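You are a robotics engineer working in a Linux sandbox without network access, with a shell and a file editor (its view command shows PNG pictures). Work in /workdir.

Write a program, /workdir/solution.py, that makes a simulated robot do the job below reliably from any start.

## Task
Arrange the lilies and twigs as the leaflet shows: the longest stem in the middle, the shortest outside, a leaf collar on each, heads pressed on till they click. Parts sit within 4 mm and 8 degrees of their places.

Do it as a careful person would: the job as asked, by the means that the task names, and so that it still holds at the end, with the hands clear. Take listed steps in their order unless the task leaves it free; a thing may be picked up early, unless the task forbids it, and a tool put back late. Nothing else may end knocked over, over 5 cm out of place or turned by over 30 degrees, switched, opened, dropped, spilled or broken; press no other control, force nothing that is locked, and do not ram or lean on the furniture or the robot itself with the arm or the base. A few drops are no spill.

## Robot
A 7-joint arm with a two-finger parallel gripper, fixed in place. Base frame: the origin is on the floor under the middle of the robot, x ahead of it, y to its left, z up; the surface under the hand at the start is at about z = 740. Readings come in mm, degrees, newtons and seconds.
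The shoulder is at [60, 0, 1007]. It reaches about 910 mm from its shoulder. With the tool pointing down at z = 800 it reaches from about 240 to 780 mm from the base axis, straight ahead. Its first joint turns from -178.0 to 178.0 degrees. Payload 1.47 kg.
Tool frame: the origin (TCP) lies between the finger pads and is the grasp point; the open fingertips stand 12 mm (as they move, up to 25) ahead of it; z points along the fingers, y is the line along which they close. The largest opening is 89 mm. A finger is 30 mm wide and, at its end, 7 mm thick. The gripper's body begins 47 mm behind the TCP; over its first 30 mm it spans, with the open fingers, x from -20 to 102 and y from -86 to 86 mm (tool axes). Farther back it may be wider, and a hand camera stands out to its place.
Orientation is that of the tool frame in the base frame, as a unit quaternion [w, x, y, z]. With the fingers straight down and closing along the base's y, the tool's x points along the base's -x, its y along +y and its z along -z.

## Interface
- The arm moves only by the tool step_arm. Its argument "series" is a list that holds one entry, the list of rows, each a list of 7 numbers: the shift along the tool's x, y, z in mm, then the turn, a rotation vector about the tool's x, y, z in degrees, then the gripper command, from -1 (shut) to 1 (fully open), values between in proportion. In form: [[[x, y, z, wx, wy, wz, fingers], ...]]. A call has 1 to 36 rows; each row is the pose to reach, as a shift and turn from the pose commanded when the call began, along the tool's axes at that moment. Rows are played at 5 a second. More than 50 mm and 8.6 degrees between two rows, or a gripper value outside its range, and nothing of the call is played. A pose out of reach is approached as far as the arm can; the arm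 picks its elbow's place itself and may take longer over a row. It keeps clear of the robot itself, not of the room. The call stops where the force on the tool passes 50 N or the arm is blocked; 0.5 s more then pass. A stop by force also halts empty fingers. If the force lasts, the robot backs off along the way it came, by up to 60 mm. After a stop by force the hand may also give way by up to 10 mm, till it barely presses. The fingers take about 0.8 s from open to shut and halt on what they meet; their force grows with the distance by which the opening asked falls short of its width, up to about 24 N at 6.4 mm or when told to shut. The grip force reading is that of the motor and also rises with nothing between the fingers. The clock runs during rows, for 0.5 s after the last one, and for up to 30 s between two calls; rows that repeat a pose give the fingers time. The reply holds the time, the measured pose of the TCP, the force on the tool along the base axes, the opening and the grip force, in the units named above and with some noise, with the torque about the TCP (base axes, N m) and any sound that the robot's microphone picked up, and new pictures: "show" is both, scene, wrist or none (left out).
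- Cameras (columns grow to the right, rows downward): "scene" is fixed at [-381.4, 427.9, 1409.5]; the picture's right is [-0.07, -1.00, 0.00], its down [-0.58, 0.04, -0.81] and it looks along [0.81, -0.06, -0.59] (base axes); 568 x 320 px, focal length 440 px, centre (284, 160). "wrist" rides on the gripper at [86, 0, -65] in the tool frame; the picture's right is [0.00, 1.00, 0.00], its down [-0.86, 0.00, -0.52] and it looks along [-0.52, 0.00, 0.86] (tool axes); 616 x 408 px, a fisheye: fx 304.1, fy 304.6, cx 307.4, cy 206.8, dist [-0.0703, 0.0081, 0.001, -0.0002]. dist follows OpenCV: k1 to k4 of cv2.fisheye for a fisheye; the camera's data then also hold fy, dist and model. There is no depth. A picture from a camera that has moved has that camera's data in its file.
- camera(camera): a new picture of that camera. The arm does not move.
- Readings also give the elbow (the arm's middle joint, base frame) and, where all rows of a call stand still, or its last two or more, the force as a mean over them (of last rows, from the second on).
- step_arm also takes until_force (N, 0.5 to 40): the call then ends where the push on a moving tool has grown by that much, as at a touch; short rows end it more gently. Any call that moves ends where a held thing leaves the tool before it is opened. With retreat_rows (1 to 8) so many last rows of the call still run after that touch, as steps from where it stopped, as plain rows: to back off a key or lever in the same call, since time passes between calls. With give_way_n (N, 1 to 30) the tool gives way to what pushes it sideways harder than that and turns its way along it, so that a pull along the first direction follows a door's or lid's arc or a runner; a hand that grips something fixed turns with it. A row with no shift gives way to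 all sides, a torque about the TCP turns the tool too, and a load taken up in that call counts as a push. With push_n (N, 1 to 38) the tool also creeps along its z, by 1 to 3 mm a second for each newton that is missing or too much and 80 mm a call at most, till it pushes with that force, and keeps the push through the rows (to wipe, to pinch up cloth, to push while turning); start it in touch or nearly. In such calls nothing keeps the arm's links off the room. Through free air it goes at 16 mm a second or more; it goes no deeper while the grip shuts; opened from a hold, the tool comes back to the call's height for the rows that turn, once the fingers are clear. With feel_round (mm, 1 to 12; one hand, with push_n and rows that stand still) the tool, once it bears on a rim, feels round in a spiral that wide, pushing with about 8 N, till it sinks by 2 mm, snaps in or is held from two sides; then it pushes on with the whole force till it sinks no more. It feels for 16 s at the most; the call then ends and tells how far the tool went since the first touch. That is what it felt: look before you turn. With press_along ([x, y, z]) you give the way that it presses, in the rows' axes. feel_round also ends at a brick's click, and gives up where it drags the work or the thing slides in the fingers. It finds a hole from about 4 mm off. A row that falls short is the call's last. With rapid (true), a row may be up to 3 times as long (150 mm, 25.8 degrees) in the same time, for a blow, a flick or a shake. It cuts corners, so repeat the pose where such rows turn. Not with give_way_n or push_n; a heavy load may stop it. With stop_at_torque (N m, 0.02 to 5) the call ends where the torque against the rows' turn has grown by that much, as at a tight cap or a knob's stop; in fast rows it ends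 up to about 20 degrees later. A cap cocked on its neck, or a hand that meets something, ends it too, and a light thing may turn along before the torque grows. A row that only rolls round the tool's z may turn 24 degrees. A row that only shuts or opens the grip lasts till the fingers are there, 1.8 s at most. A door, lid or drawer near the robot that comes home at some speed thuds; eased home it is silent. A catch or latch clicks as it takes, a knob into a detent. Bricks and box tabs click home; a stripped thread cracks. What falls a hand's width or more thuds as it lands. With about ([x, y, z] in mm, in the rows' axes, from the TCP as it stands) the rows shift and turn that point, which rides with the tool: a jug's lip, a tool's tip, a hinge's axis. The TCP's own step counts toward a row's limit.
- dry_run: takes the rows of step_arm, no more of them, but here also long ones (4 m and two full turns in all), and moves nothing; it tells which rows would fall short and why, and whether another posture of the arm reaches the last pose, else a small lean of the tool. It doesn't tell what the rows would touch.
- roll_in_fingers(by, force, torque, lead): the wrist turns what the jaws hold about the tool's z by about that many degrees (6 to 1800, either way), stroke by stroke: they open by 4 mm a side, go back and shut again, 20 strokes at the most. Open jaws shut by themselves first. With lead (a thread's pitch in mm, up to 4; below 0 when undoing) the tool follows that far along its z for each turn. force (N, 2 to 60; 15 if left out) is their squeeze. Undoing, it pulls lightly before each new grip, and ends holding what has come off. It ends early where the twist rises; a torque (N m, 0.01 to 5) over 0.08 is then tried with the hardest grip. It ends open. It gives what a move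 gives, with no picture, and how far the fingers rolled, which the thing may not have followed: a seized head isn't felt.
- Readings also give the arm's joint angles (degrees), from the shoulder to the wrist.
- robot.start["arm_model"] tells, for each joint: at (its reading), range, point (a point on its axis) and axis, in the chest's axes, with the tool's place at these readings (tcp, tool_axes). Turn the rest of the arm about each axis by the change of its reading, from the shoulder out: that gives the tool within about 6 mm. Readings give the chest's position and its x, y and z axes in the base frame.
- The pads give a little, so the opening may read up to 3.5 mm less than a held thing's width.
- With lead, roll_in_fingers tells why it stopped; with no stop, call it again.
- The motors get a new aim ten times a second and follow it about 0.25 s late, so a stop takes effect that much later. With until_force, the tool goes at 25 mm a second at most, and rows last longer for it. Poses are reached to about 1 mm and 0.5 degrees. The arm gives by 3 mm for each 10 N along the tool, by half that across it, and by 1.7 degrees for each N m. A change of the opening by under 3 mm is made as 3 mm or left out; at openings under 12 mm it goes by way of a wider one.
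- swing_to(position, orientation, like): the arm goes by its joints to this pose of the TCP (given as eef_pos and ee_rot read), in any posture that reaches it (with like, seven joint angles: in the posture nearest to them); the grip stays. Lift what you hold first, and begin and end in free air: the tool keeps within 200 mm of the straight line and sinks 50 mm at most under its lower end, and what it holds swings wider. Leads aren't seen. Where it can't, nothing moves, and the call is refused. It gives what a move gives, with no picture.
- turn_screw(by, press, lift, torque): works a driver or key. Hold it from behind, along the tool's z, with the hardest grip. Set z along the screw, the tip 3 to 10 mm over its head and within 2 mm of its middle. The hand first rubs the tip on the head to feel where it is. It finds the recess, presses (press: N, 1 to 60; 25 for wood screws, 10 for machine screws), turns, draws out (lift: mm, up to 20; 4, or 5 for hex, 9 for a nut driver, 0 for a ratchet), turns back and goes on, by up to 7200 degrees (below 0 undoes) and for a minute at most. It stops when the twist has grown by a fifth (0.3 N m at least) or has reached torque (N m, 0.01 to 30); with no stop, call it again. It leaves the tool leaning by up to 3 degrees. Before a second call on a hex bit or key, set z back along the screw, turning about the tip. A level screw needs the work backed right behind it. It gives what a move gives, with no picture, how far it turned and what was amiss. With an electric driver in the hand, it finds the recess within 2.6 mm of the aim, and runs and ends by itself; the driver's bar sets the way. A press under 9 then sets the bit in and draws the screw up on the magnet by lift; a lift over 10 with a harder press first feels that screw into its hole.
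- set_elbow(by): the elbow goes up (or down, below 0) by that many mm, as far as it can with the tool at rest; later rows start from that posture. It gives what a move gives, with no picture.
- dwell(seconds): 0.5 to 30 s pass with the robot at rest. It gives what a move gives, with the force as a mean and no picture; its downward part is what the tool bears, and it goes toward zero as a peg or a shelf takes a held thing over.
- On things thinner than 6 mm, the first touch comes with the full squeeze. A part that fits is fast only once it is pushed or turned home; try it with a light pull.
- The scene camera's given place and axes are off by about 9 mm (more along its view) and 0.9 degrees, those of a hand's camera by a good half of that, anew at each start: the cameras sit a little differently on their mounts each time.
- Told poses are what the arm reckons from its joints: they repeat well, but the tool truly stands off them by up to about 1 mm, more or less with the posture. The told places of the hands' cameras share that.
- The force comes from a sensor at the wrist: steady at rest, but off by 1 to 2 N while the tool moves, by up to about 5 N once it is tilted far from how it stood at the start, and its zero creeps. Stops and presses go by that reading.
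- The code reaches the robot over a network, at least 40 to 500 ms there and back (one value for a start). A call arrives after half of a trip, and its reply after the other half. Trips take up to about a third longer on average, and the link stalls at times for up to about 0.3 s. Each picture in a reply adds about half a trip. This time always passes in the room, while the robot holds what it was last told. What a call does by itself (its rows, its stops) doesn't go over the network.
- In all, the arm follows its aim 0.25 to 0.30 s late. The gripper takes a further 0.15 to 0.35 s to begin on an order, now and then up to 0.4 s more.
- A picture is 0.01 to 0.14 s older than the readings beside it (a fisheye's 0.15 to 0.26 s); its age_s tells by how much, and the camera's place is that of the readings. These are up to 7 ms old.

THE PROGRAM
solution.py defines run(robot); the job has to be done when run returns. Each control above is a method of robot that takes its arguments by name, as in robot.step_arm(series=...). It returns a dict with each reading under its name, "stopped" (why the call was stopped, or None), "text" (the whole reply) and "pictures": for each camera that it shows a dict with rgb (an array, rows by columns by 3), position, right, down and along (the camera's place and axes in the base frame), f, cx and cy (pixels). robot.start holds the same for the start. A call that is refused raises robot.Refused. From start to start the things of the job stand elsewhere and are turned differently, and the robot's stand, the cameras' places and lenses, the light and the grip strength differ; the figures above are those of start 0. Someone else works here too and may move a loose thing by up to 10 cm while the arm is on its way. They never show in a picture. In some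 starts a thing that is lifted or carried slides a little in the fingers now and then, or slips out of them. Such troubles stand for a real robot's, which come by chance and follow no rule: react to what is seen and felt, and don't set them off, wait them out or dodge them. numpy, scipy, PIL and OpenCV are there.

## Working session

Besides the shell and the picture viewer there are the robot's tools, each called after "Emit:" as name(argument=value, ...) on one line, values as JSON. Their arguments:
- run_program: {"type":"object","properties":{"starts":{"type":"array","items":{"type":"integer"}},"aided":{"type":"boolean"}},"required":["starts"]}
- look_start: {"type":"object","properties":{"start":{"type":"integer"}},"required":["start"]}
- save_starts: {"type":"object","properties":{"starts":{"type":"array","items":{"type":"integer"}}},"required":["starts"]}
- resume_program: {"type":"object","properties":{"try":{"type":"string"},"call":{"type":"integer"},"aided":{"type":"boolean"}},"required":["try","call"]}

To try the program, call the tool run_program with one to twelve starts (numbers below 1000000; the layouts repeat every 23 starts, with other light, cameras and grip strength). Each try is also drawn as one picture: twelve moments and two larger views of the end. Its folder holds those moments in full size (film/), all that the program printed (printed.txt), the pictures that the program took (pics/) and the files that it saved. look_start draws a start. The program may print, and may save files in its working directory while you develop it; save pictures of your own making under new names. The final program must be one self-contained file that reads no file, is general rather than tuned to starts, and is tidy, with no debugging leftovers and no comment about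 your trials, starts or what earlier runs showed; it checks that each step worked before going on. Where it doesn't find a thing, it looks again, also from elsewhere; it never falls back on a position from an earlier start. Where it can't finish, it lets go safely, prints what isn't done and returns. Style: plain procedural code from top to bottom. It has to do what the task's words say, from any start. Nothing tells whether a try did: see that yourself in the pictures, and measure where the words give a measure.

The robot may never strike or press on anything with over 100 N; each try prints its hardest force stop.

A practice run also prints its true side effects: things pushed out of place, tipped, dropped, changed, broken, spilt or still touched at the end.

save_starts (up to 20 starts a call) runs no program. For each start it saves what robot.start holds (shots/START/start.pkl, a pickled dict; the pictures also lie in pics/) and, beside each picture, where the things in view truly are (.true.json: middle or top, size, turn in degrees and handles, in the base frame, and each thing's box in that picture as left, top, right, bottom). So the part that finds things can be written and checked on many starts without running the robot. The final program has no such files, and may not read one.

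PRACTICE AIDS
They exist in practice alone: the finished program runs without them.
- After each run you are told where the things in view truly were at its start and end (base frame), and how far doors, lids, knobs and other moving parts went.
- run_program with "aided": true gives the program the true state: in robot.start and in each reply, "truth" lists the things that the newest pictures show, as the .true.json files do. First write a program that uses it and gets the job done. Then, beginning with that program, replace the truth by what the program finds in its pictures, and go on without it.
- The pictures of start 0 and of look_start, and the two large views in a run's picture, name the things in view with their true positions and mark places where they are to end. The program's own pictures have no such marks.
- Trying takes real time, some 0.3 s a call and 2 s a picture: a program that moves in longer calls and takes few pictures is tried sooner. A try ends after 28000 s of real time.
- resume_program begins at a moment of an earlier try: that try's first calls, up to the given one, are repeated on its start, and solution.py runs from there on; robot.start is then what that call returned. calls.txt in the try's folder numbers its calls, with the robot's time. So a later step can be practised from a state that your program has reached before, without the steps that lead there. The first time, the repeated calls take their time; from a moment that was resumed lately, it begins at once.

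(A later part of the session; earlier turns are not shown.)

```bash
cd /workdir && cat src/p5.py
```

```text
# ---------------------------------------------------------------- moving

def tool_pose():
    w, x, y, z = S.reading["ee_rot"]
    return pose_of(S.reading["eef_pos"], Rotation.from_quat([x, y, z, w]).as_matrix())


def posture():
    return np.array(S.reading["joint angles"], float)


def note(reply):
    """Takes in the readings of a reply, and notices when the fingers have lost their part."""
    S.reading, S.gap = reply, reply["finger_gap"]
    S.clicked |= any(line.startswith("heard") and ("snap" in line or "click" in line)
                     for line in reply["text"].splitlines())
    log_reply(reply)  #D
    if S.load and (S.gap < 0.7 * S.load.grasp.width - 2.5 or "left" in (reply["stopped"] or "")):
        kind, S.load = S.load.kind, None
        S.last_seen.append((kind, tool_pose()[:3, 3]))
        raise Trouble(f"the {NAMES[kind]} slipped out of the fingers")


def send(steps, **options):
    """Plays these steps, each a pose in the frame of the tool as it stands."""
    rows = np.column_stack([steps[:, :3, 3], rotation_vector(steps),
                            np.full(len(steps), 2 * S.order / FULL_GAP - 1)])
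    note(S.robot.step_arm(series=[rows.tolist()], **options))


def play(step, pace=30, rest=0, **options):
    """Moves straight on by this step, pace mm in each row, then rests for some rows."""
    distance, angle = apart(np.eye(4), step)
    count = min(int(max(distance, 5 * angle) / pace) + 1, 36 - rest)
    send(between(np.eye(4), step, np.minimum(np.arange(1, count + rest + 1) / count, 1)), **options)


def check_arrival(goal):
    if S.reading["stopped"] or apart(tool_pose(), goal)[0] > 8:
        raise Trouble("the arm did not get where it was sent")


def go(goal, pace=30, rest=1, **options):
    """Goes straight to the goal through free air."""
    play(inv(tool_pose()) @ goal, pace, rest, **options)
    check_arrival(goal)


def feel_toward(goal, force, pace=3):
    """Goes gently toward the goal; tells whether it got there without meeting anything."""
    play(inv(tool_pose()) @ goal, pace, until_force=force)
    return not S.reading["stopped"]


def set_fingers(gap):
    S.order = gap
    play(np.eye(4), rest=3)


def follow(poses, joints):
    """The postures that the arm takes up by itself along these poses, or None if it cannot."""
    postures = [joints]
    for pose in poses[::-5][::-1]:
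        (after,), (reached,) = solve(pose[None], postures[-1], 8, margin=0)
        if not reached or np.abs(after - postures[-1]).max() > 35:
            return None
        postures.append(after)
    return np.array(postures)


def straight_way(poses, joints, margin):
    """The posture at the end of a way that is free and within reach, or None."""
    postures = follow(poses, joints) if clearance(poses).min() > margin else None
    if postures is None:
        return None
    distance = arm_distance(postures)
    return postures[-1] if distance.min() > min(distance[0] - 3, 8) else None


def room_at(poses):
    """The margin to keep on short ways that begin or end at these poses."""
    return np.clip(clearance(np.array(poses)).min() - 1.5, 0.2, 5)


def exits(pose, joints):
    """Straight ways from a pose out into free air: their lengths, corners and last postures."""
    margin, ways = room_at([pose]), []
    at_first, inward = min(clearance(pose[None])[0] - 1.5, margin), -unit(pose[:3, 3] * [1, 1, 0])
    for back in (0, 50):
        corner = pose @ shift(z=-back)
        start = straight_way(line(pose, corner), joints, at_first)
        for slant in (0, 0.7) if start is not None else ():
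            here, reached = corner, start
            for rise in (0, 40, 90, 150, 220, 300):
                end = pose_of(rise * (UP + slant * inward)) @ corner
                reached = straight_way(line(here, end), reached, margin if back + rise > 50 else at_first)
                if reached is None:
                    break
                if (rise or not slant) and clearance(end[None])[0] > 20:
                    ways.append((back + rise * (1 + slant), [corner] * bool(back) + [end], reached))
                here = end
    return ways


def ready_fingers(gap):
    """Sets the empty fingers to this opening, after going where they have room for that."""
    def has_room(pose):
        return min(clearance(pose[None], trial)[0] for trial in np.linspace(S.gap, gap, 5)) > 5

    if not has_room(tool_pose()):
        ways = [way for way in exits(tool_pose(), posture()) if has_room(way[1][-1])]
        go_by(min(ways, key=lambda way: way[0], default=(0, []))[1])
    before = S.order
    set_fingers(gap)
    if S.gap > gap + 4:
        set_fingers(before)
        raise Trouble("there was something between the fingers")


def swing_is_free(start, end, arm_margin):
    joints = np.linspace(start, end, int(np.abs(end - start).max() / 2.5) + 2)
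    for samples in (joints[::6], joints):
        tools = forward(samples)[0]
        if (clearance(tools).min() < 15 or arm_distance(samples).min() < arm_margin
                or norm(tools[:, :2, 3], axis=1).min() < 190):
            return False
    return True


def arc_between(start, end):
    """The way of the tool when the joints turn evenly between two postures."""
    return forward(np.linspace(start, end, int(2 * np.abs(end - start).max()) + 2))[0]


def swing(arc):
    """Leads the tool along an arc."""
    distance, angle = apart(arc[:-1], arc[1:])
    rows = np.cumsum(np.maximum(distance / 32, angle / 5.5)).astype(int)
    arc = arc[1:][np.diff(rows, append=-1) != 0]
    for piece in np.array_split(arc, len(arc) // 25 + 1):
        send(inv(tool_pose()) @ piece)
        check_arrival(piece[-1])


def go_by(corners):
    for pose in corners:
        if apart(tool_pose(), pose)[0] > 2:
            go(pose, rest=0)


def as_good(joints, planned):
    """Whether a posture that the arm takes up by itself will do for the one that was planned."""
    both = np.array([joints, planned])
    distance, effort = arm_distance(both), strain(both)
    return distance[0] > min(distance[1] - 8, 70) and effort[0] < effort[1] + 18


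def route(goal, joints, picky=False):
    """Rises as little as is needed, swings over and comes down at the goal, if there is a way."""
    ways_out, ways_in = exits(tool_pose(), posture()), exits(goal, joints)
    if not ways_out or not ways_in:
        return False
    margin = min(15, arm_distance(np.array([way[2] for way in ways_out])).max() - 3)
    pairs = sorted(product(ways_out, ways_in), key=lambda pair: pair[0][0] + pair[1][0])
    free = (pair for pair in pairs[:150] if swing_is_free(pair[0][2], pair[1][2], margin))
    for (_, out, start), (_, back, end) in islice(free, 6):
        arc, corners = arc_between(start, end), [*back[::-1], goal]
        postures = follow(np.vstack([arc[::4], *map(line, corners, corners[1:])]), start)
        if postures is None or arm_distance(postures).min() < min(margin, 5):
            continue
        if picky and not as_good(postures[-1], joints):
            return False
        go_by(out)
        swing(arc)
        go_by(corners[1:])
        return True
    return False


def untwist(base, twist=0, roll=0):
    """Goes high over the table and, if it can, takes up a posture there with these angles of the
    first, the third and the last joint."""
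    joints = np.array([base, -14, twist, 87, 0, 106, roll])
    hub = forward(joints[None])[0][0]
    if not route(hub, joints):
        go_by(max(exits(tool_pose(), posture()), key=lambda way: way[0], default=(0, []))[1])
    margin = min(15, arm_distance(posture()[None])[0] - 3)
    if np.abs(posture() - joints).max() > 15 and swing_is_free(posture(), joints, margin):
        x, y, z, w = Rotation.from_matrix(hub[:3, :3]).as_quat().tolist()
        log('untwist', posture(), joints)  #D
        with suppress(S.robot.Refused):
            note(S.robot.swing_to(position=hub[:3, 3].tolist(), orientation=[w, x, y, z],
                                  like=joints.tolist()))


def travel(goal, joints):
    """Brings the tool to the goal in about this posture, clear of all that is known."""
    here = tool_pose()
    distance, angle = apart(here, goal)
    if distance + angle < 2:
        return
    if distance < 150 and angle < 45:
        if straight_way(line(here, goal), posture(), room_at([here, goal])) is not None:
            return go(goal, rest=0)
    if route(goal, joints, picky=True):
        return
    for angles in (joints[[0, 2, 6]], [bearing(goal[:3, 3])], [bearing(here[:3, 3])]):
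        untwist(*angles)
        if route(goal, joints):
            return
    raise Trouble("there is no free way to the next place")


def back_away():
    """Draws the hand back from whatever it is near."""
    here = tool_pose()
    ends = [here @ shift(z=-45), shift(z=45) @ here, shift(z=30) @ here @ shift(z=-30)]
    feel_toward(max(ends, key=lambda end: clearance(line(here, end)[1:]).clip(None, 8).mean()), 10, 5)


# ---------------------------------------------------------------- looking

def picture_at(pose):
    go(pose, rest=2, show="wrist")
    return S.reading["pictures"]["wrist"]


def look(pose):
    view = hand_view(picture_at(pose), S.gap)
    log_view(view)  #D
    return view


def look_twice(pose, base=32):
    """Two views from round a pose, well apart across the line of sight if there is room."""
    margin, sight, views = room_at([pose]), (pose @ S.camera)[:3, 2], []
    for x, y, back, rise in ((0, 1, 0, 0), (0, -1, 0, 0), (0, 1, 0, 1), (0, -1, 0, 1), (0, 1, 1, 0),
                             (0, -1, 1, 0), (0, 0, 0, 0), (-1, 0, 1, 0), (1, 0, 0, 0), (0, 0, 2, 0),
                             (0, 1, 0, 2), (0, -1, 0, 2), (0, 0, 0, 2), (0, 0, 0, 3), (0, 0, 3, 0)):
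        trial = shift(z=30 * rise) @ pose @ shift(base * x, base * y, -30 * back)
        if views and norm(np.cross(trial[:3, 3] - views[0].tool[:3, 3], sight)) < 0.8 * base:
            continue
        ways = [line(tool_pose(), trial), np.vstack([line(tool_pose(), pose), line(pose, trial)])]
        for k, way in enumerate(ways):
            if straight_way(np.vstack([way, line(trial, pose)]), posture(), margin) is not None:
                if k:
                    go(pose, rest=0)
                views.append(look(trial))
                break
        if len(views) == 2:
            return views
    return (views or [look(pose)]) + [look(pose)]


def facing(point, heading, tilt, distance):
    """The tool's poses from which the camera has the point in the middle of its picture."""
    sight = S.camera[:3, 3] + np.multiply.outer(distance, S.camera[:3, 2])
    return pose_of(point) @ hand_axes(heading, tilt) @ pose_of(-sight)


def visit(poses, costs):
    """Travels to the best of these poses that is free and within reach; None if there is none."""
    free = np.nonzero((clearance(poses) > 25) & (reach_left(poses) > 0))[0]
    free = free[np.argsort(costs[free])[:40]]
    if not len(free):
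        return None
    joints, effort = best_postures(poses[free, None])
    for k in np.argsort(effort + costs[free])[:2]:
        if np.isfinite(effort[k]):
            try:
                travel(poses[free[k]], joints[k])
                return poses[free[k]]
            except Trouble:
                if S.reading["stopped"]:
                    raise
    return None


def look_around(point, distance, headings=(0,), tilt=20):
    """Pairs of views of a place, from about this far and from about these sides."""
    views = []
    for heading in headings:
        swerve, lean, farther = combinations([0, -25, 25, -50, 50], [0, -18, 18, 36], [0, 60, 130, 220])
        pose = visit(facing(point, bearing(point) + heading + swerve, tilt + lean, distance + farther),
                     0.4 * np.abs(swerve) + 0.6 * np.abs(lean) + 0.3 * farther)
        if pose is not None:
            views += look_twice(pose, distance / 5)
    return views


def ring_pictures(offset):
    """Pictures looking down from two arcs over the table."""
    pictures = []
    for radius, pitch, inset, order in ((400, 34, 20, 1), (640, 24, 130, -1)):
        angles = np.arange(-120, 121, 5.0)
        angles = angles[depth_in(S.outline, radius * vectors(cos(angles), sin(angles), 0)) > inset]
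        if not len(angles):
            continue
        angles = np.linspace(angles[0], angles[-1], int(np.ceil(np.ptp(angles) / pitch)) + 1)
        for angle in angles[::order] + offset * pitch:
            tilt = np.array([31, 20, 8, 42, 20])
            axes = hand_axes(angle, tilt) @ shift(*-S.camera[:3, 3])
            eyes = turn(z=angle) @ shift(radius - np.array([0, 0, 0, 0, 60]), 0, S.table + 450)
            pose = visit(pose_of(eyes[:, :3, 3]) @ axes, np.abs(tilt - 31.0) + [0, 0, 0, 0, 30])
            if pose is not None:
                pictures.append(picture_at(pose))
    return pictures


def survey_views(pictures):
    """Views of these pictures, with the camera's tint and the table's outline judged from them."""
    S.cast = colour_cast(pictures)
    views = [hand_view(picture, S.gap) for picture in pictures]
    S.outline = find_table(views)
    return views


def find_fixtures(views):
    for name in FOOTPRINTS:
        pose = find_fixture(name, views, (500, 0), 800)
        if pose is not None:
            S.fixtures[name] = pose


def first_survey():
    """Learns the hand's camera, the table, the fixtures and the parts."""
    top = shift(z=max(0, S.table + 390 - tool_pose()[2, 3])) @ tool_pose()
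    pictures = [picture_at(top @ turn(z=angle)) for angle in (0, 45, -45)]
    survey_views(pictures)
    for offset in (0, 0.4, -0.3):
        pictures += ring_pictures(offset)
        S.mount = calibrate(pictures)
        find_fixtures(survey_views(pictures))
        if len(S.fixtures) == len(FOOTPRINTS):
            break
    else:
        raise Trouble("the " + " and the ".join(set(FOOTPRINTS) - set(S.fixtures)) + " cannot be found")
    centre = S.fixtures["stand"][:3, 3]
    for heading, tilt in ((-70, 10), (0, 15), (70, 10)):
        swerve, distance = combinations([0, -20, 20], [390, 450, 520])
        pose = visit(facing(centre, bearing(centre) + heading + swerve, tilt, distance),
                     np.abs(swerve) + 0.2 * distance)
        if pose is not None:
            pictures.append(picture_at(pose))
    S.mount = calibrate(pictures)
    views = survey_views(pictures)
    find_fixtures(views)
    find_parts(views, np.array([450, 0, 0]), 950)
    S.floor = S.table
    S.holes = np.array([inv(S.fixtures["rack"]) @ part.pose for part in S.parts
                        if shape_at(part.kind, part.pose) is not SHAPES[part.kind]]).reshape(-1, 4, 4)
    log_world()  #D


def shows(views, point):
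    """The views that have the point near, in the picture and not behind a fixture."""
    return [view for view in best_views(views, point, len(views))
            if norm(eye_of(view)[:3, 3] - point) < 520
            and solid_distance(np.linspace(point + 10 * UP, eye_of(view)[:3, 3], 40)).min() > 0]


def is_gone(part, views):
    """Whether the views show plainly that the part is not where it was."""
    pose = place_of(part)
    shape = shape_at(part.kind, pose)
    views = shows(views, middle_of(part))[:4]
    if len(views) < 2 or max(match(shape, pose, [view])[0] for view in views) > 0.3:
        return False
    views = without(views, all_but(part))
    return match(shape, pose, views)[1] > 0.45 and refit(part.kind, pose, views, 2, 4)[1] < 0.27


def check_fixtures(views):
    """Finds again any fixture that the views show to have been moved."""
    for name in ("stand", "rack", "board"):
        before = S.fixtures[name]
        near = shows(views, point_of(before, z=HEIGHTS[name]))
        score, seen = match(SHAPES[name], before, near)
        if seen < 0.4 or score > 0.22:
            continue
        log('fixture doubt', name, score, seen)  #D
        after = find_fixture(name, look_around(before[:3, 3], 430, (0, 50)), before[:3, 3], 150)
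        if after is not None and apart(before, after)[0] > 4:
            carry([part for part in S.parts if part.step is None
                   and over_fixture(name, middle_of(part)[None])[0]], after @ inv(before))
            S.fixtures[name] = after
            raise Trouble(f"the {name} has been moved")


def review(views, centre, radius=170):
    """Brings what is known of the loose parts round a place up to date."""
    for part in [part for part in S.parts if part.step is None]:
        distance = norm((middle_of(part) - centre)[:2])
        if distance < radius and is_gone(part, views):
            log('gone', part.kind, middle_of(part))  #D
            lose(part)
    if any(map(missing, NAMES)):
        find_parts(views, centre, radius + 40)


def search_last_seen():
    """Looks for the parts that were lost, round the places where that happened."""
    while S.last_seen:
        kind, (x, y, _) = S.last_seen.pop()
        point = np.array([x, y, S.table + 20])
        for distance, headings, radius in ((330, (0,), 200), (420, (-55, 55), 330)):
            if missing(kind):
                review(look_around(point, distance, headings), point, radius)


def search_table(kind):
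    """Looks all over the table for a part of this kind."""
    offset = np.random.default_rng(int(S.reading["t"])).uniform(-0.4, 0.4)
    views = [hand_view(picture, S.gap) for picture in ring_pictures(offset)]
    review(views, np.array([450, 0, 0]), 950)
    if not loose_parts(kind):
        raise Trouble(f"no {NAMES[kind]} is to be seen")
```

```bash
cd /workdir && cat src/p6.py
```

```text
# ---------------------------------------------------------------- choosing grasps and places

def hold(pivot, heading, tilt, x, z, width, opening, cost, contacts, roll=0, direct=False):
    """Variants of one way to grip a part, each given by where the hand stands on the part.

    The pivot, a frame in the part, lies at x and z in the tool. Of each group of contacts (given
    across and along the pivot's z), one has to lie between the pads. A direct grasp is fit for
    putting the part in its place; the others serve to lay it down better."""
    heading, tilt, x, roll, cost, direct = np.broadcast_arrays(heading, tilt, x, roll, cost, direct)
    return Record(pivot=pivot, heading=heading, tilt=tilt, x=x, z=z, roll=roll, width=width,
                  opening=opening, cost=cost.astype(float), direct=direct,
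                  contacts=[np.insert(np.array(group, float), 1, 0, axis=1) for group in contacts])


def lying_rod_holds(part):
    """Across the rod from above; fit for putting it in place where the hand stays off the stand."""
    length = 2 * SHAPES[part.kind].middle
    tilt, swerve = combinations([-120, -100, -90, -80, -62, 62, 80, 90, 100, 120],
                                [0, -14, 14, -28, 28])
    heading = bearing(part.pose[2, :3]) + 180 * (tilt > 0) + swerve
    cost = abs(swerve) + 30 * (tilt < 0) + 60 * (abs(abs(tilt) - 90) > 15)
    if part.kind == "twig":
        spots = [(49, 6), (30, 6), (8, 6), (100, 10), (150, 10), (200, 8)]
    else:
        spots = [(height, 6) for height in length - np.array([2, 18, 34, 77, 92, 120, 145])
                 if height > 0]
    return [hold(shift(z=height), heading, tilt, 0, 17, width, 12 + width,
                 cost + 0.3 * abs(height - 50) + 20 * (width - 6), [[(0, -10), (0, 0), (0, 10)]],
                 direct=height > 45 and width == 6)
            for height, width in spots]


def rod_holds(part):
    """Along a standing rod, between the buds if it is a twig; best not with the camera in line."""
    if part.pose[2, 2] < 0.7:
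        return lying_rod_holds(part)
    tilt, side = combinations([0, 12, 24, 35, 45, 66, 78, -12, -24, -35], [90, -90])
    if part.kind != "twig":
        tilt, side = combinations([0, 12, 24, 40, 66, -15, -30], np.arange(0, 360, 15))
    x = np.sign(tilt) * np.minimum(0, 15 - 32 * sin(abs(tilt)))
    cost = 0.8 * abs(tilt) + 70 * (abs(tilt - 45) < 15)
    if part.kind != "twig":
        return [hold(shift(z=STEM_LENGTH[part.kind] - 28), side, tilt, x, 24.4, 6, 24, cost,
                     [[(0, 14)]], direct=True)]
    return [hold(shift(z=182 - 17 * pair), 131.25 - 137.5 * pair + side, tilt, x, 24.4, 6.7, 30,
                 cost + 10 * pair, [[(0, 14)]], direct=True) for pair in range(3)]


def collar_holds():
    """Across the tube, a leaf's edges, both leaves' tips, the tube's foot, the tube's two ends,
    and a leaf's faces."""
    edges = [(-17, 8), (17, 8), (-21, 11), (21, 11)]
    holds = []
    for rolls, offsets in (([0], [0, -4, 4, -8, 8, -11, 11]), ([-14, 14], [0, -4, 4])):
        heading, tilt, roll, x = combinations([0, 180], np.arange(-60, 61, 15), rolls, offsets)
        holds.append(hold(shift(z=12), heading, tilt, x, 13, 14, 25,
                          0.7 * abs(tilt) + 3 * abs(roll) + 0.8 * abs(x),
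                          [[(0, -2), (0, 1)], [(0, -9), (0, -5), *edges]], roll, direct=True))
    heading, tilt, x = combinations([0, 180], np.arange(-60, 61, 15), [-17, 17, -24, 24])
    holds.append(hold(shift(z=12), heading, tilt, x, 13, 14.4, 25, 70 + 0.7 * abs(tilt), [edges[2:]]))
    heading, tilt, x = combinations([90, -90], np.arange(-180, 180, 15), [0, -6, 6, -10, 10])
    holds.append(hold(shift(z=28.3), heading, tilt, x, 3, 83.5, FULL_GAP, 50 + 0.5 * abs(x), [[(0, 0)]]))
    heading, tilt, x = combinations([90, -90], [-120, -105, -90, -75, 75, 90, 105, 120], [-11, 11])
    holds.append(hold(shift(z=4), heading, tilt, x, 17, 14, 21, 90, [[(0, -2)]]))
    heading, tilt, x = combinations([0, 180], np.arange(-30, 31, 15), [0, -3, 3])
    holds += [hold(shift(z=8.7) @ turn(x=side), heading, tilt, x, 17, 17.5, 28, 70, [[(0, 3)]])
              for side in (90, -90)]
    heading, tilt, x = combinations([0, 180], np.arange(-45, 46, 15), [-14, -11, -8, 8, 11, 14])
    return holds + [hold(turn(z=leaf) @ shift(32, 0, 28) @ turn(x=side), heading, tilt, x, 18, 4.5, 16,
                         80 + 0.3 * abs(tilt), [[(-3, 3), (3, 3)]])
                    for leaf in (0, 180) for side in (90, -90)]


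def head_holds():
    """Across two opposite petal tips, two pairs of them or any two, by the cup, and by the tube."""
    heading, tilt = combinations(np.arange(0, 360, 60), [-25, -35, -45, -55, -65, -75, -90, -105,
                                                         -120, -12, 0, 20, 40, 60, 75, 90, 105, 120])
    top, cost, direct = shift(z=HEAD_HEIGHT), 0.5 * abs(tilt + 45), (tilt > -80) & (tilt < -20)
    tips = hold(top, heading + 30, tilt, 0, 12, 56, 68, cost, [[(0, 0)]], direct=direct)
    pairs = hold(top, heading, tilt, 0, 6, 49.6, 62, cost + 10, [[(-12, 0)], [(12, 0)]], direct=direct)
    heading, tilt, swerve = combinations(np.arange(0, 360, 60), np.arange(-135, 150, 15), [0, -15, 15])
    rim = hold(top, heading + swerve, tilt, 0, 6, 49.6, 62, 40 + abs(swerve), [[(-13.7, 0), (13.7, 0)]])
    heading, tilt, x = combinations(np.arange(0, 360, 15), np.arange(-135, 150, 15), [0, -6, 6])
    cup = hold(shift(z=30), heading, tilt, x, 12, 33, 48, 45, [[(0, 7)]])
    heading, tilt, x = combinations(np.arange(0, 360, 15), np.arange(-165, 181, 30), [-9, 9])
    return [tips, pairs, rim, cup, hold(shift(z=9), heading, tilt, x, 17, 13.6, 25, 90, [[(0, 2)]])]


def pad_cover(points, gap):
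    """How far inside the pads' outline the best of these points (m, n, 3) of the tool lies."""
    depth = fingertip(gap) - points[..., 2]
    return np.minimum(15 - abs(points[..., 0]), np.minimum(depth, 37 - depth)).max(1)


def crowding(distance):
    """The cost of coming this near to something; infinite where it would be touched."""
    return np.where(distance > 0.3, 60 / (1 + np.maximum(distance, 0)), np.inf)


def sweep_distance(poses, gap, balls):
    """For each series of poses (m, k, 4, 4), the hand's least distance from the spheres;
    below zero where it would meet a solid."""
    flat = poses.reshape(-1, 4, 4)
    distance = np.where(hand_distance(flat, gap) > 0.3, ball_distance(flat, gap, balls), -1)
    return distance.reshape(len(poses), -1).min(1)


def free_grasps(part, way, direct):
    """The variants of a hold that grip the part well where it lies and touch nothing else."""
    own, others, pivot = SHAPES[part.kind].balls, obstacles(part), way.pivot
    square = pivot @ hand_axes(way.heading, way.tilt) @ shift(-way.x, 0, -way.z)
    tools = part.pose @ pivot @ turn(x=way.roll) @ inv(pivot) @ square
    tips = apply(tools, np.vstack([vectors(*combinations(
        [-15, 0, 15], [-gap / 2 - 6.5, -gap / 2, gap / 2, gap / 2 + 6.5], [fingertip(gap)]))
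        for gap in (way.width, way.opening)]))
    lift = np.maximum(0, 0.9 + (support_height(tips, 2) - tips[..., 2]).max(1))
    upward = tools[:, 2, :3] * [1, 0, 1]
    tools = tools @ pose_of(upward * (lift / (norm(upward, axis=1) ** 2 + 1e-6))[:, None])
    gripped = inv(pivot @ turn(x=-way.roll) @ inv(pivot) @ inv(part.pose) @ tools)
    pivots = pivot @ turn(z=way.heading)
    cover = np.min([pad_cover(apply(gripped @ pivots, group), way.width) for group in way.contacts], 0)
    live = np.nonzero((cover > (1.2 if part.kind in RODS else 2.5)) & (tools[:, 2, 2] < -0.3)
                      & (way.direct | (not direct)) & (reach_left(tools) > 0))[0]
    live = live[ball_distance(inv(gripped[live]), max(way.width + 1, 6), own) > -1.5]
    if not len(live):
        return []
    way_in = tools[live, None] @ shift(z=-np.array([0, 8, 18, 30, 45, 70]))
    way_up = shift(z=np.array([0, 15, 35, 60])) @ tools[live, None]
    cost = way.cost[live] + 60 / cover[live] + crowding(np.minimum.reduce([
        sweep_distance(way_in, way.opening, np.vstack([others, moved_balls(part.pose, own, -1)])),
        sweep_distance(way_up, way.width, others),
        sweep_distance(tools[live, None], (way.width + way.opening) / 2, others)]))
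    return [Record(tool=tools[k], cost=total, width=way.width, opening=way.opening, pivot=pivots[k],
                   in_hand=gripped[k],
                   style=(pivot[2, 3], way.width, way.tilt[k], way.x[k], round(lift[k] / 4)))
            for k, total in zip(live, cost) if np.isfinite(total)]


def feasible_grasps(part, direct, previous=None):
    """The grasps by which the arm can take the part as it lies.

    Kinds of grasp that were tried on it cost more, and so does a change from the previous plan."""
    grasps = []
    for way in (rod_holds(part) if part.kind in RODS else head_holds() if part.kind in HEADS
                else collar_holds()):
        found = free_grasps(part, way, direct) if way.direct.any() or not direct else []
        for grasp in found:
            grasp.cost += 40 * part.tried.count(grasp.style)
            if previous:
                grasp.cost += min(30, sum(apart(previous.tool, grasp.tool)))
        grasps += sorted(found, key=lambda grasp: grasp.cost)[:70]
    if not grasps:
        return []
    tools = np.array([grasp.tool for grasp in grasps])
    stops = np.stack([tools @ shift(z=-70), tools, shift(z=55) @ tools], 1)
    for grasp, joints, effort in zip(grasps, *best_postures(stops)):
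        grasp.joints, grasp.cost = joints, grasp.cost + effort
    return [grasp for grasp in grasps if np.isfinite(grasp.cost)]


def stem_in(socket):
    return next((part for part in S.parts if part.step is not None and part.kind in RODS
                 and STEPS[part.step][1] == socket), None)


def nominal_pose(step):
    """Where the part of this step belongs, on its stem as that stands or in its socket."""
    kind, socket, direction = STEPS[step]
    stand = S.fixtures["stand"]
    if kind in RODS:
        return stand @ SOCKETS[socket]
    stem = stem_in(socket)
    top = place_of(stem) @ shift(z=STEM_LENGTH[stem.kind])
    along = (inv(top) @ stand @ turn(z=direction))[:3, 0]
    return top @ turn(z=bearing(along)) @ shift(z=-COLLAR_DROP if kind == "collar" else -HEAD_DEPTH)


def places_for(step):
    """The poses at which the part of this step may be let go.

    way is the direction from which it comes in, and entry how far along that it first engages.
    A collar that cannot go on in its direction goes on in another, to be turned afterwards."""
    kind = STEPS[step][0]
    if kind in RODS:
        spin, short = combinations(np.arange(0, 360, 15), [0, 13])
        entry, cost = SOCKET_DEPTH - short, 3.0 * short
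    elif kind == "collar":
        spin, short = combinations(np.arange(0, 360, 22.5), [0, 10, 22, 36])
        twist = abs((spin + 90) % 180 - 90)
        entry, cost = COLLAR_DROP - short, 2.0 * short + 110 * (twist > 0) + 0.7 * twist
    else:
        spin, short = combinations(np.arange(0, 360, 15), [0])
        entry, cost = HEAD_DEPTH - short, 70.0 * (spin % 60 > 0)
    poses = nominal_pose(step) @ shift(z=short) @ turn(z=spin)
    return Record(poses=poses, way=poses[0, :3, 2], entry=entry, cost=cost, direct=True)


def rack_places():
    """The poses of a rod in the holes of the rack that are known to be free, with entry and cost."""
    holes = S.fixtures["rack"] @ S.holes
    feet = np.array([place_of(part)[:3, 3] for part in S.parts])
    holes = holes[norm(holes[:, None, :3, 3] - feet, axis=-1).min(1) > 15]
    hole, spin, short = combinations(np.arange(len(holes)), np.arange(0, 360, 30), [0, 14])
    return holes[hole] @ shift(z=short) @ turn(z=spin), RACK_DEPTH - short, 2.0 * short


def rods_in_place():
    """All the rods as they will stand."""
    return [Record(kind=kind, pose=SOCKETS[socket], step=step)
            for step, (kind, socket, _) in enumerate(STEPS) if kind in RODS]


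def free_spots(part):
    """The three roomiest spots within easy reach and their costs; tall things need more room."""
    grid = level_grid((400, 0), 700, 20, 0).reshape(-1, 3)
    grid[:, 2], reach = support_height(grid), norm(grid[:, :2], axis=1)
    grid = grid[(reach > 330) & (reach < 700) & (depth_in(S.outline, grid) > 70)
                & ~over_fixture("leaflet", grid, 90) & ~over_fixture("stand", grid)]
    balls = np.vstack([obstacles(part)] + [
        moved_balls(place_of(rod), SHAPES[rod.kind].balls[::4]) for rod in rods_in_place()])
    need = SHAPES[part.kind].middle + 45 + 0.6 * np.maximum(balls[:, 2] - grid[:, 2:], 0)
    room = (norm(balls[:, :2] - grid[:, None, :2], axis=-1) / need).min(1)
    cost = (130 * (1.2 - np.minimum(room, 1.2)) + 0.03 * norm(grid - middle_of(part), axis=1)
            + 0.25 * np.maximum(0, abs(norm(grid[:, :2], axis=1) - 530) - 70))
    spots = []
    while len(spots) < 3 and len(grid):
        spots.append((grid[cost.argmin()], cost.min()))
        grid, cost = [values[norm(grid - spots[-1][0], axis=1) > 120] for values in (grid, cost)]
    return spots


def easy_rests(part):
    """Ways of resting in which a part is easy to take, or else lies as it did, and their costs.

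    They are given on a spot at the origin, with x pointing away from the robot."""
    if part.kind in RODS:
        yaw, spin = combinations([0, 90, 180, 270], np.arange(0, 360, 15))
        return (shift(z=8) @ turn(z=yaw) @ turn(y=90) @ turn(z=spin)
                @ shift(z=-SHAPES[part.kind].middle)), np.full(len(yaw), 150)
    if part.kind == "collar":
        yaw, lean, spin = combinations([0, -45, 45, 90], [0, -10, 10, -88, 88], [0, 180])
        rests = turn(z=yaw) @ shift(z=3 + 7.2 * abs(sin(lean))) @ turn(x=lean) @ turn(z=spin)
    else:
        yaw, lean, spin = combinations([0, -50, 50, -100, 100], [0], np.arange(30, 390, 60))
        rests = turn(z=180 + yaw) @ shift(-30, 0, 15) @ turn(y=73.5) @ turn(z=spin)
    as_it_lay = turn(z=-bearing(middle_of(part))) @ pose_of(np.zeros(3), part.pose[:3, :3])
    balls = moved_balls(as_it_lay, SHAPES[part.kind].balls)
    as_it_lay = shift(z=4 + (balls[:, 3] - balls[:, 2]).max()) @ as_it_lay
    return (np.vstack([rests, turn(z=[0, -60, 60]) @ as_it_lay]),
            np.r_[0.2 * abs(yaw) + 2.5 * abs(lean), 300, 300, 300])


def spare_places(part):
    """The poses at which a part may be laid down for later, if need be from a little height."""
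    rests, effort = easy_rests(part)
    choices = [(shift(z=drop) @ pose_of(spot) @ turn(z=bearing(spot)) @ rests, 0 * effort,
                cost + effort + 25 * drop) for spot, cost in free_spots(part) for drop in (0, 6, 15)]
    if part.kind in RODS and not (S.load and S.load.failures > 4):
        choices.append(rack_places())
    poses, entry, cost = map(np.concatenate, zip(*choices))
    return Record(poses=poses, way=UP, entry=entry, cost=cost, direct=False)


def plan_put(part, grasp, in_hand, places):
    """The best of the places for a part that is held like this, or None."""
    tools, balls = places.poses @ inv(in_hand), obstacles(part)
    load, steps = Record(kind=part.kind, in_hand=in_hand), np.array([8, 18, 30, 45, 60])
    spare = reach_left(pose_of(np.outer(places.entry + 45, places.way)) @ tools)
    heights = (np.outer(places.entry, [0, 0.25, 0.5, 0.75, 1, 1, 1])
               + np.outer(np.clip(25 + spare, 20, 45), [0, 0, 0, 0, 0, 0.45, 1]))
    way_in = pose_of(heights[..., None] * places.way) @ tools[:, None]
    distance, angle = apart(tool_pose(), tools)
    costs = places.cost + 0.1 * angle * (distance < 150)
    live = np.nonzero((tools[:, 2, 2] < 0.25) & (reach_left(way_in[:, -1]) > 0))[0]
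    if len(live):
        live = live[hand_distance(tools[live], grasp.opening) > 0.3]
    live, best = live[np.argsort(costs[live])], None
    for batch in np.split(live, np.arange(12, len(live), 12))[:8]:
        if not len(batch) or best and best.cost < costs[batch[0]] + 12:
            break
        ways_out = (tools[batch, None] @ shift(z=-steps),
                    pose_of(np.outer(steps, places.way)) @ tools[batch, None])
        back, up = [np.minimum(sweep_distance(way, grasp.opening, balls),
                               np.maximum(0.5, reach_left(way[:, -1]))) for way in ways_out]
        cost = costs[batch] + crowding(np.minimum.reduce([
            sweep_distance(way_in[batch], grasp.width, balls),
            sweep_distance(tools[batch, None], grasp.opening, balls),
            load_distance(way_in[batch, -1], load, balls) + 2, np.maximum(back, up)]))
        free = np.nonzero(np.isfinite(cost))[0]
        if not len(free):
            continue
        joints, effort = best_postures(way_in[batch[free]][:, [-1, 0]])
        total = cost[free] + effort
        k = free[total.argmin()]
        if total.min() < (best.cost if best else np.inf):
            best = Record(pose=places.poses[batch[k]], way=places.way, entry=places.entry[batch[k]],
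                          hover=way_in[batch[k], -1], joints=joints[total.argmin()],
                          cost=total.min(), along_tool=back[k] >= min(up[k], 4))
    return best


def plan_grasp(part, places, previous=None):
    """The grasp that is best for both taking the part and putting it at one of the places."""
    grasps = feasible_grasps(part, places.direct, previous)
    puts, best, least = {}, None, np.inf
    for grasp in sorted(grasps, key=lambda g: g.cost):
        if grasp.cost + min([np.inf] + list(puts.values())) * 0.5 > least and best or len(puts) > 25:
            break
        if grasp.style not in puts:
            plan = plan_put(part, grasp, grasp.in_hand, places)
            puts[grasp.style] = plan.cost if plan else np.inf
        if grasp.cost + puts[grasp.style] < least:
            best, least = grasp, grasp.cost + puts[grasp.style]
    log('plan', part.kind, middle_of(part), 'n', len(grasps), best and (np.array(best.style), '%.0f+%.0f' % (best.cost, least - best.cost), best.joints))  #D
    return best


def plan_nudge(collar, angle):
    """How the shut fingers can turn a collar on its stem by this angle, by pushing a leaf along.

    Gives the tool's poses along the push, which keeps its axes, and a posture; or None."""
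    pose, own, sense = place_of(collar), SHAPES["collar"].balls, np.sign(angle)
    on_leaf = norm(own[:, :2], axis=1) > 15
    before, after = (moved_balls(pose @ turn(z=spin), own[on_leaf]) for spin in (0, angle))
    others = np.vstack([obstacles(collar), moved_balls(pose, own[~on_leaf], 1.5)])
    leaf, radius, heading, tilt, roll = combinations([0, 180], [30, 38, 44], np.arange(0, 360, 30),
                                                     [5, 20, 35, 50], np.arange(0, 360, 45))
    axes = hand_axes(heading, tilt) @ turn(z=roll) @ shift(z=-fingertip(0))

    def tools(k, angles, error=0):
        tips = pose @ turn(z=leaf[k, None] + angles) @ shift(radius[k, None] + error, 0, 17 + error)
        return pose_of(tips[..., :3, 3]) @ axes[k, None]

    def lag(k, spin, leaves, room, error=0):
        """By how many degrees the fingertips are behind a leaf when they are this near to it."""
        lags = np.arange(80, 0, -2.0)
        poses = tools(k, spin - sense * lags, error)
        distance = ball_distance(poses.reshape(-1, 4, 4), 0, leaves).reshape(len(k), -1) - room
        first = np.maximum((distance < 0).argmax(1), 1)
        a, b = np.take_along_axis(distance, first[:, None] + [-1, 0], 1).T
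        return np.where((a >= 0) & (b < 0), lags[first] + 2 * b / (b - a - 1e-9), np.nan)

    every = np.arange(len(leaf))
    rough = tools(every, np.array([0, angle]) - sense * 25)
    live = every[(reach_left(rough[:, 0] @ shift(z=-50)) > 0) & (reach_left(rough[:, 1]) > 0)]
    if len(live):
        room = sweep_distance(rough[live], 0, others)
        live = live[np.argsort(crowding(room) + 0.3 * tilt[live])[:min(120, (room > 0.3).sum())]]
    if not len(live):
        return None
    first, last = -sense * lag(live, 0, before, 5), angle - sense * lag(live, angle, after, 0)
    doubt = abs(angle - sense * lag(live, angle, after, 0, 3) - last)
    live, first, last, doubt = [a[np.isfinite(first + doubt)] for a in (live, first, last, doubt)]
    if not len(live):
        return None
    push = tools(live, np.linspace(first, last, 6, axis=1))
    off = tools(live, last[:, None] - sense * 8)
    back = shift(z=-np.array([0, 8, 18, 30, 50]))
    onward = unit(push[:, -1, :3, 3] - push[:, -2, :3, 3])
    cost = (6 * doubt + 60 * abs((push[:, 0, :3, 2] * onward).sum(1)) + 0.3 * abs(tilt[live])
            + 0.5 * abs(angle - last) + crowding(np.minimum.reduce([
                sweep_distance(push, 0, others),
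                sweep_distance(push[:, :1] @ back, 0, np.vstack([others, before])),
                sweep_distance(off @ back, 0, np.vstack([others, after]))])))
    chosen = np.argsort(cost)[:min(24, np.isfinite(cost).sum())]
    if not len(chosen):
        return None
    stops = np.stack([push[chosen, 0] @ back[-1], push[chosen, 0], push[chosen, -1]], 1)
    joints, effort = best_postures(stops)
    best = np.argmin(effort + cost[chosen])
    k = chosen[best]
    log('nudge plan %.1f' % angle, len(chosen), leaf[live[k]], radius[live[k]], heading[live[k]], tilt[live[k]], roll[live[k]], 'lag %.1f doubt %.1f cost %.0f+%.0f' % (angle - last[k], doubt[k], cost[k], effort[best]))  #D
    return Record(angle=angle, push=push[k], off=off[k, 0], hover=stops[best, 0],
                  joints=joints[best]) if np.isfinite(effort[best]) else None
```

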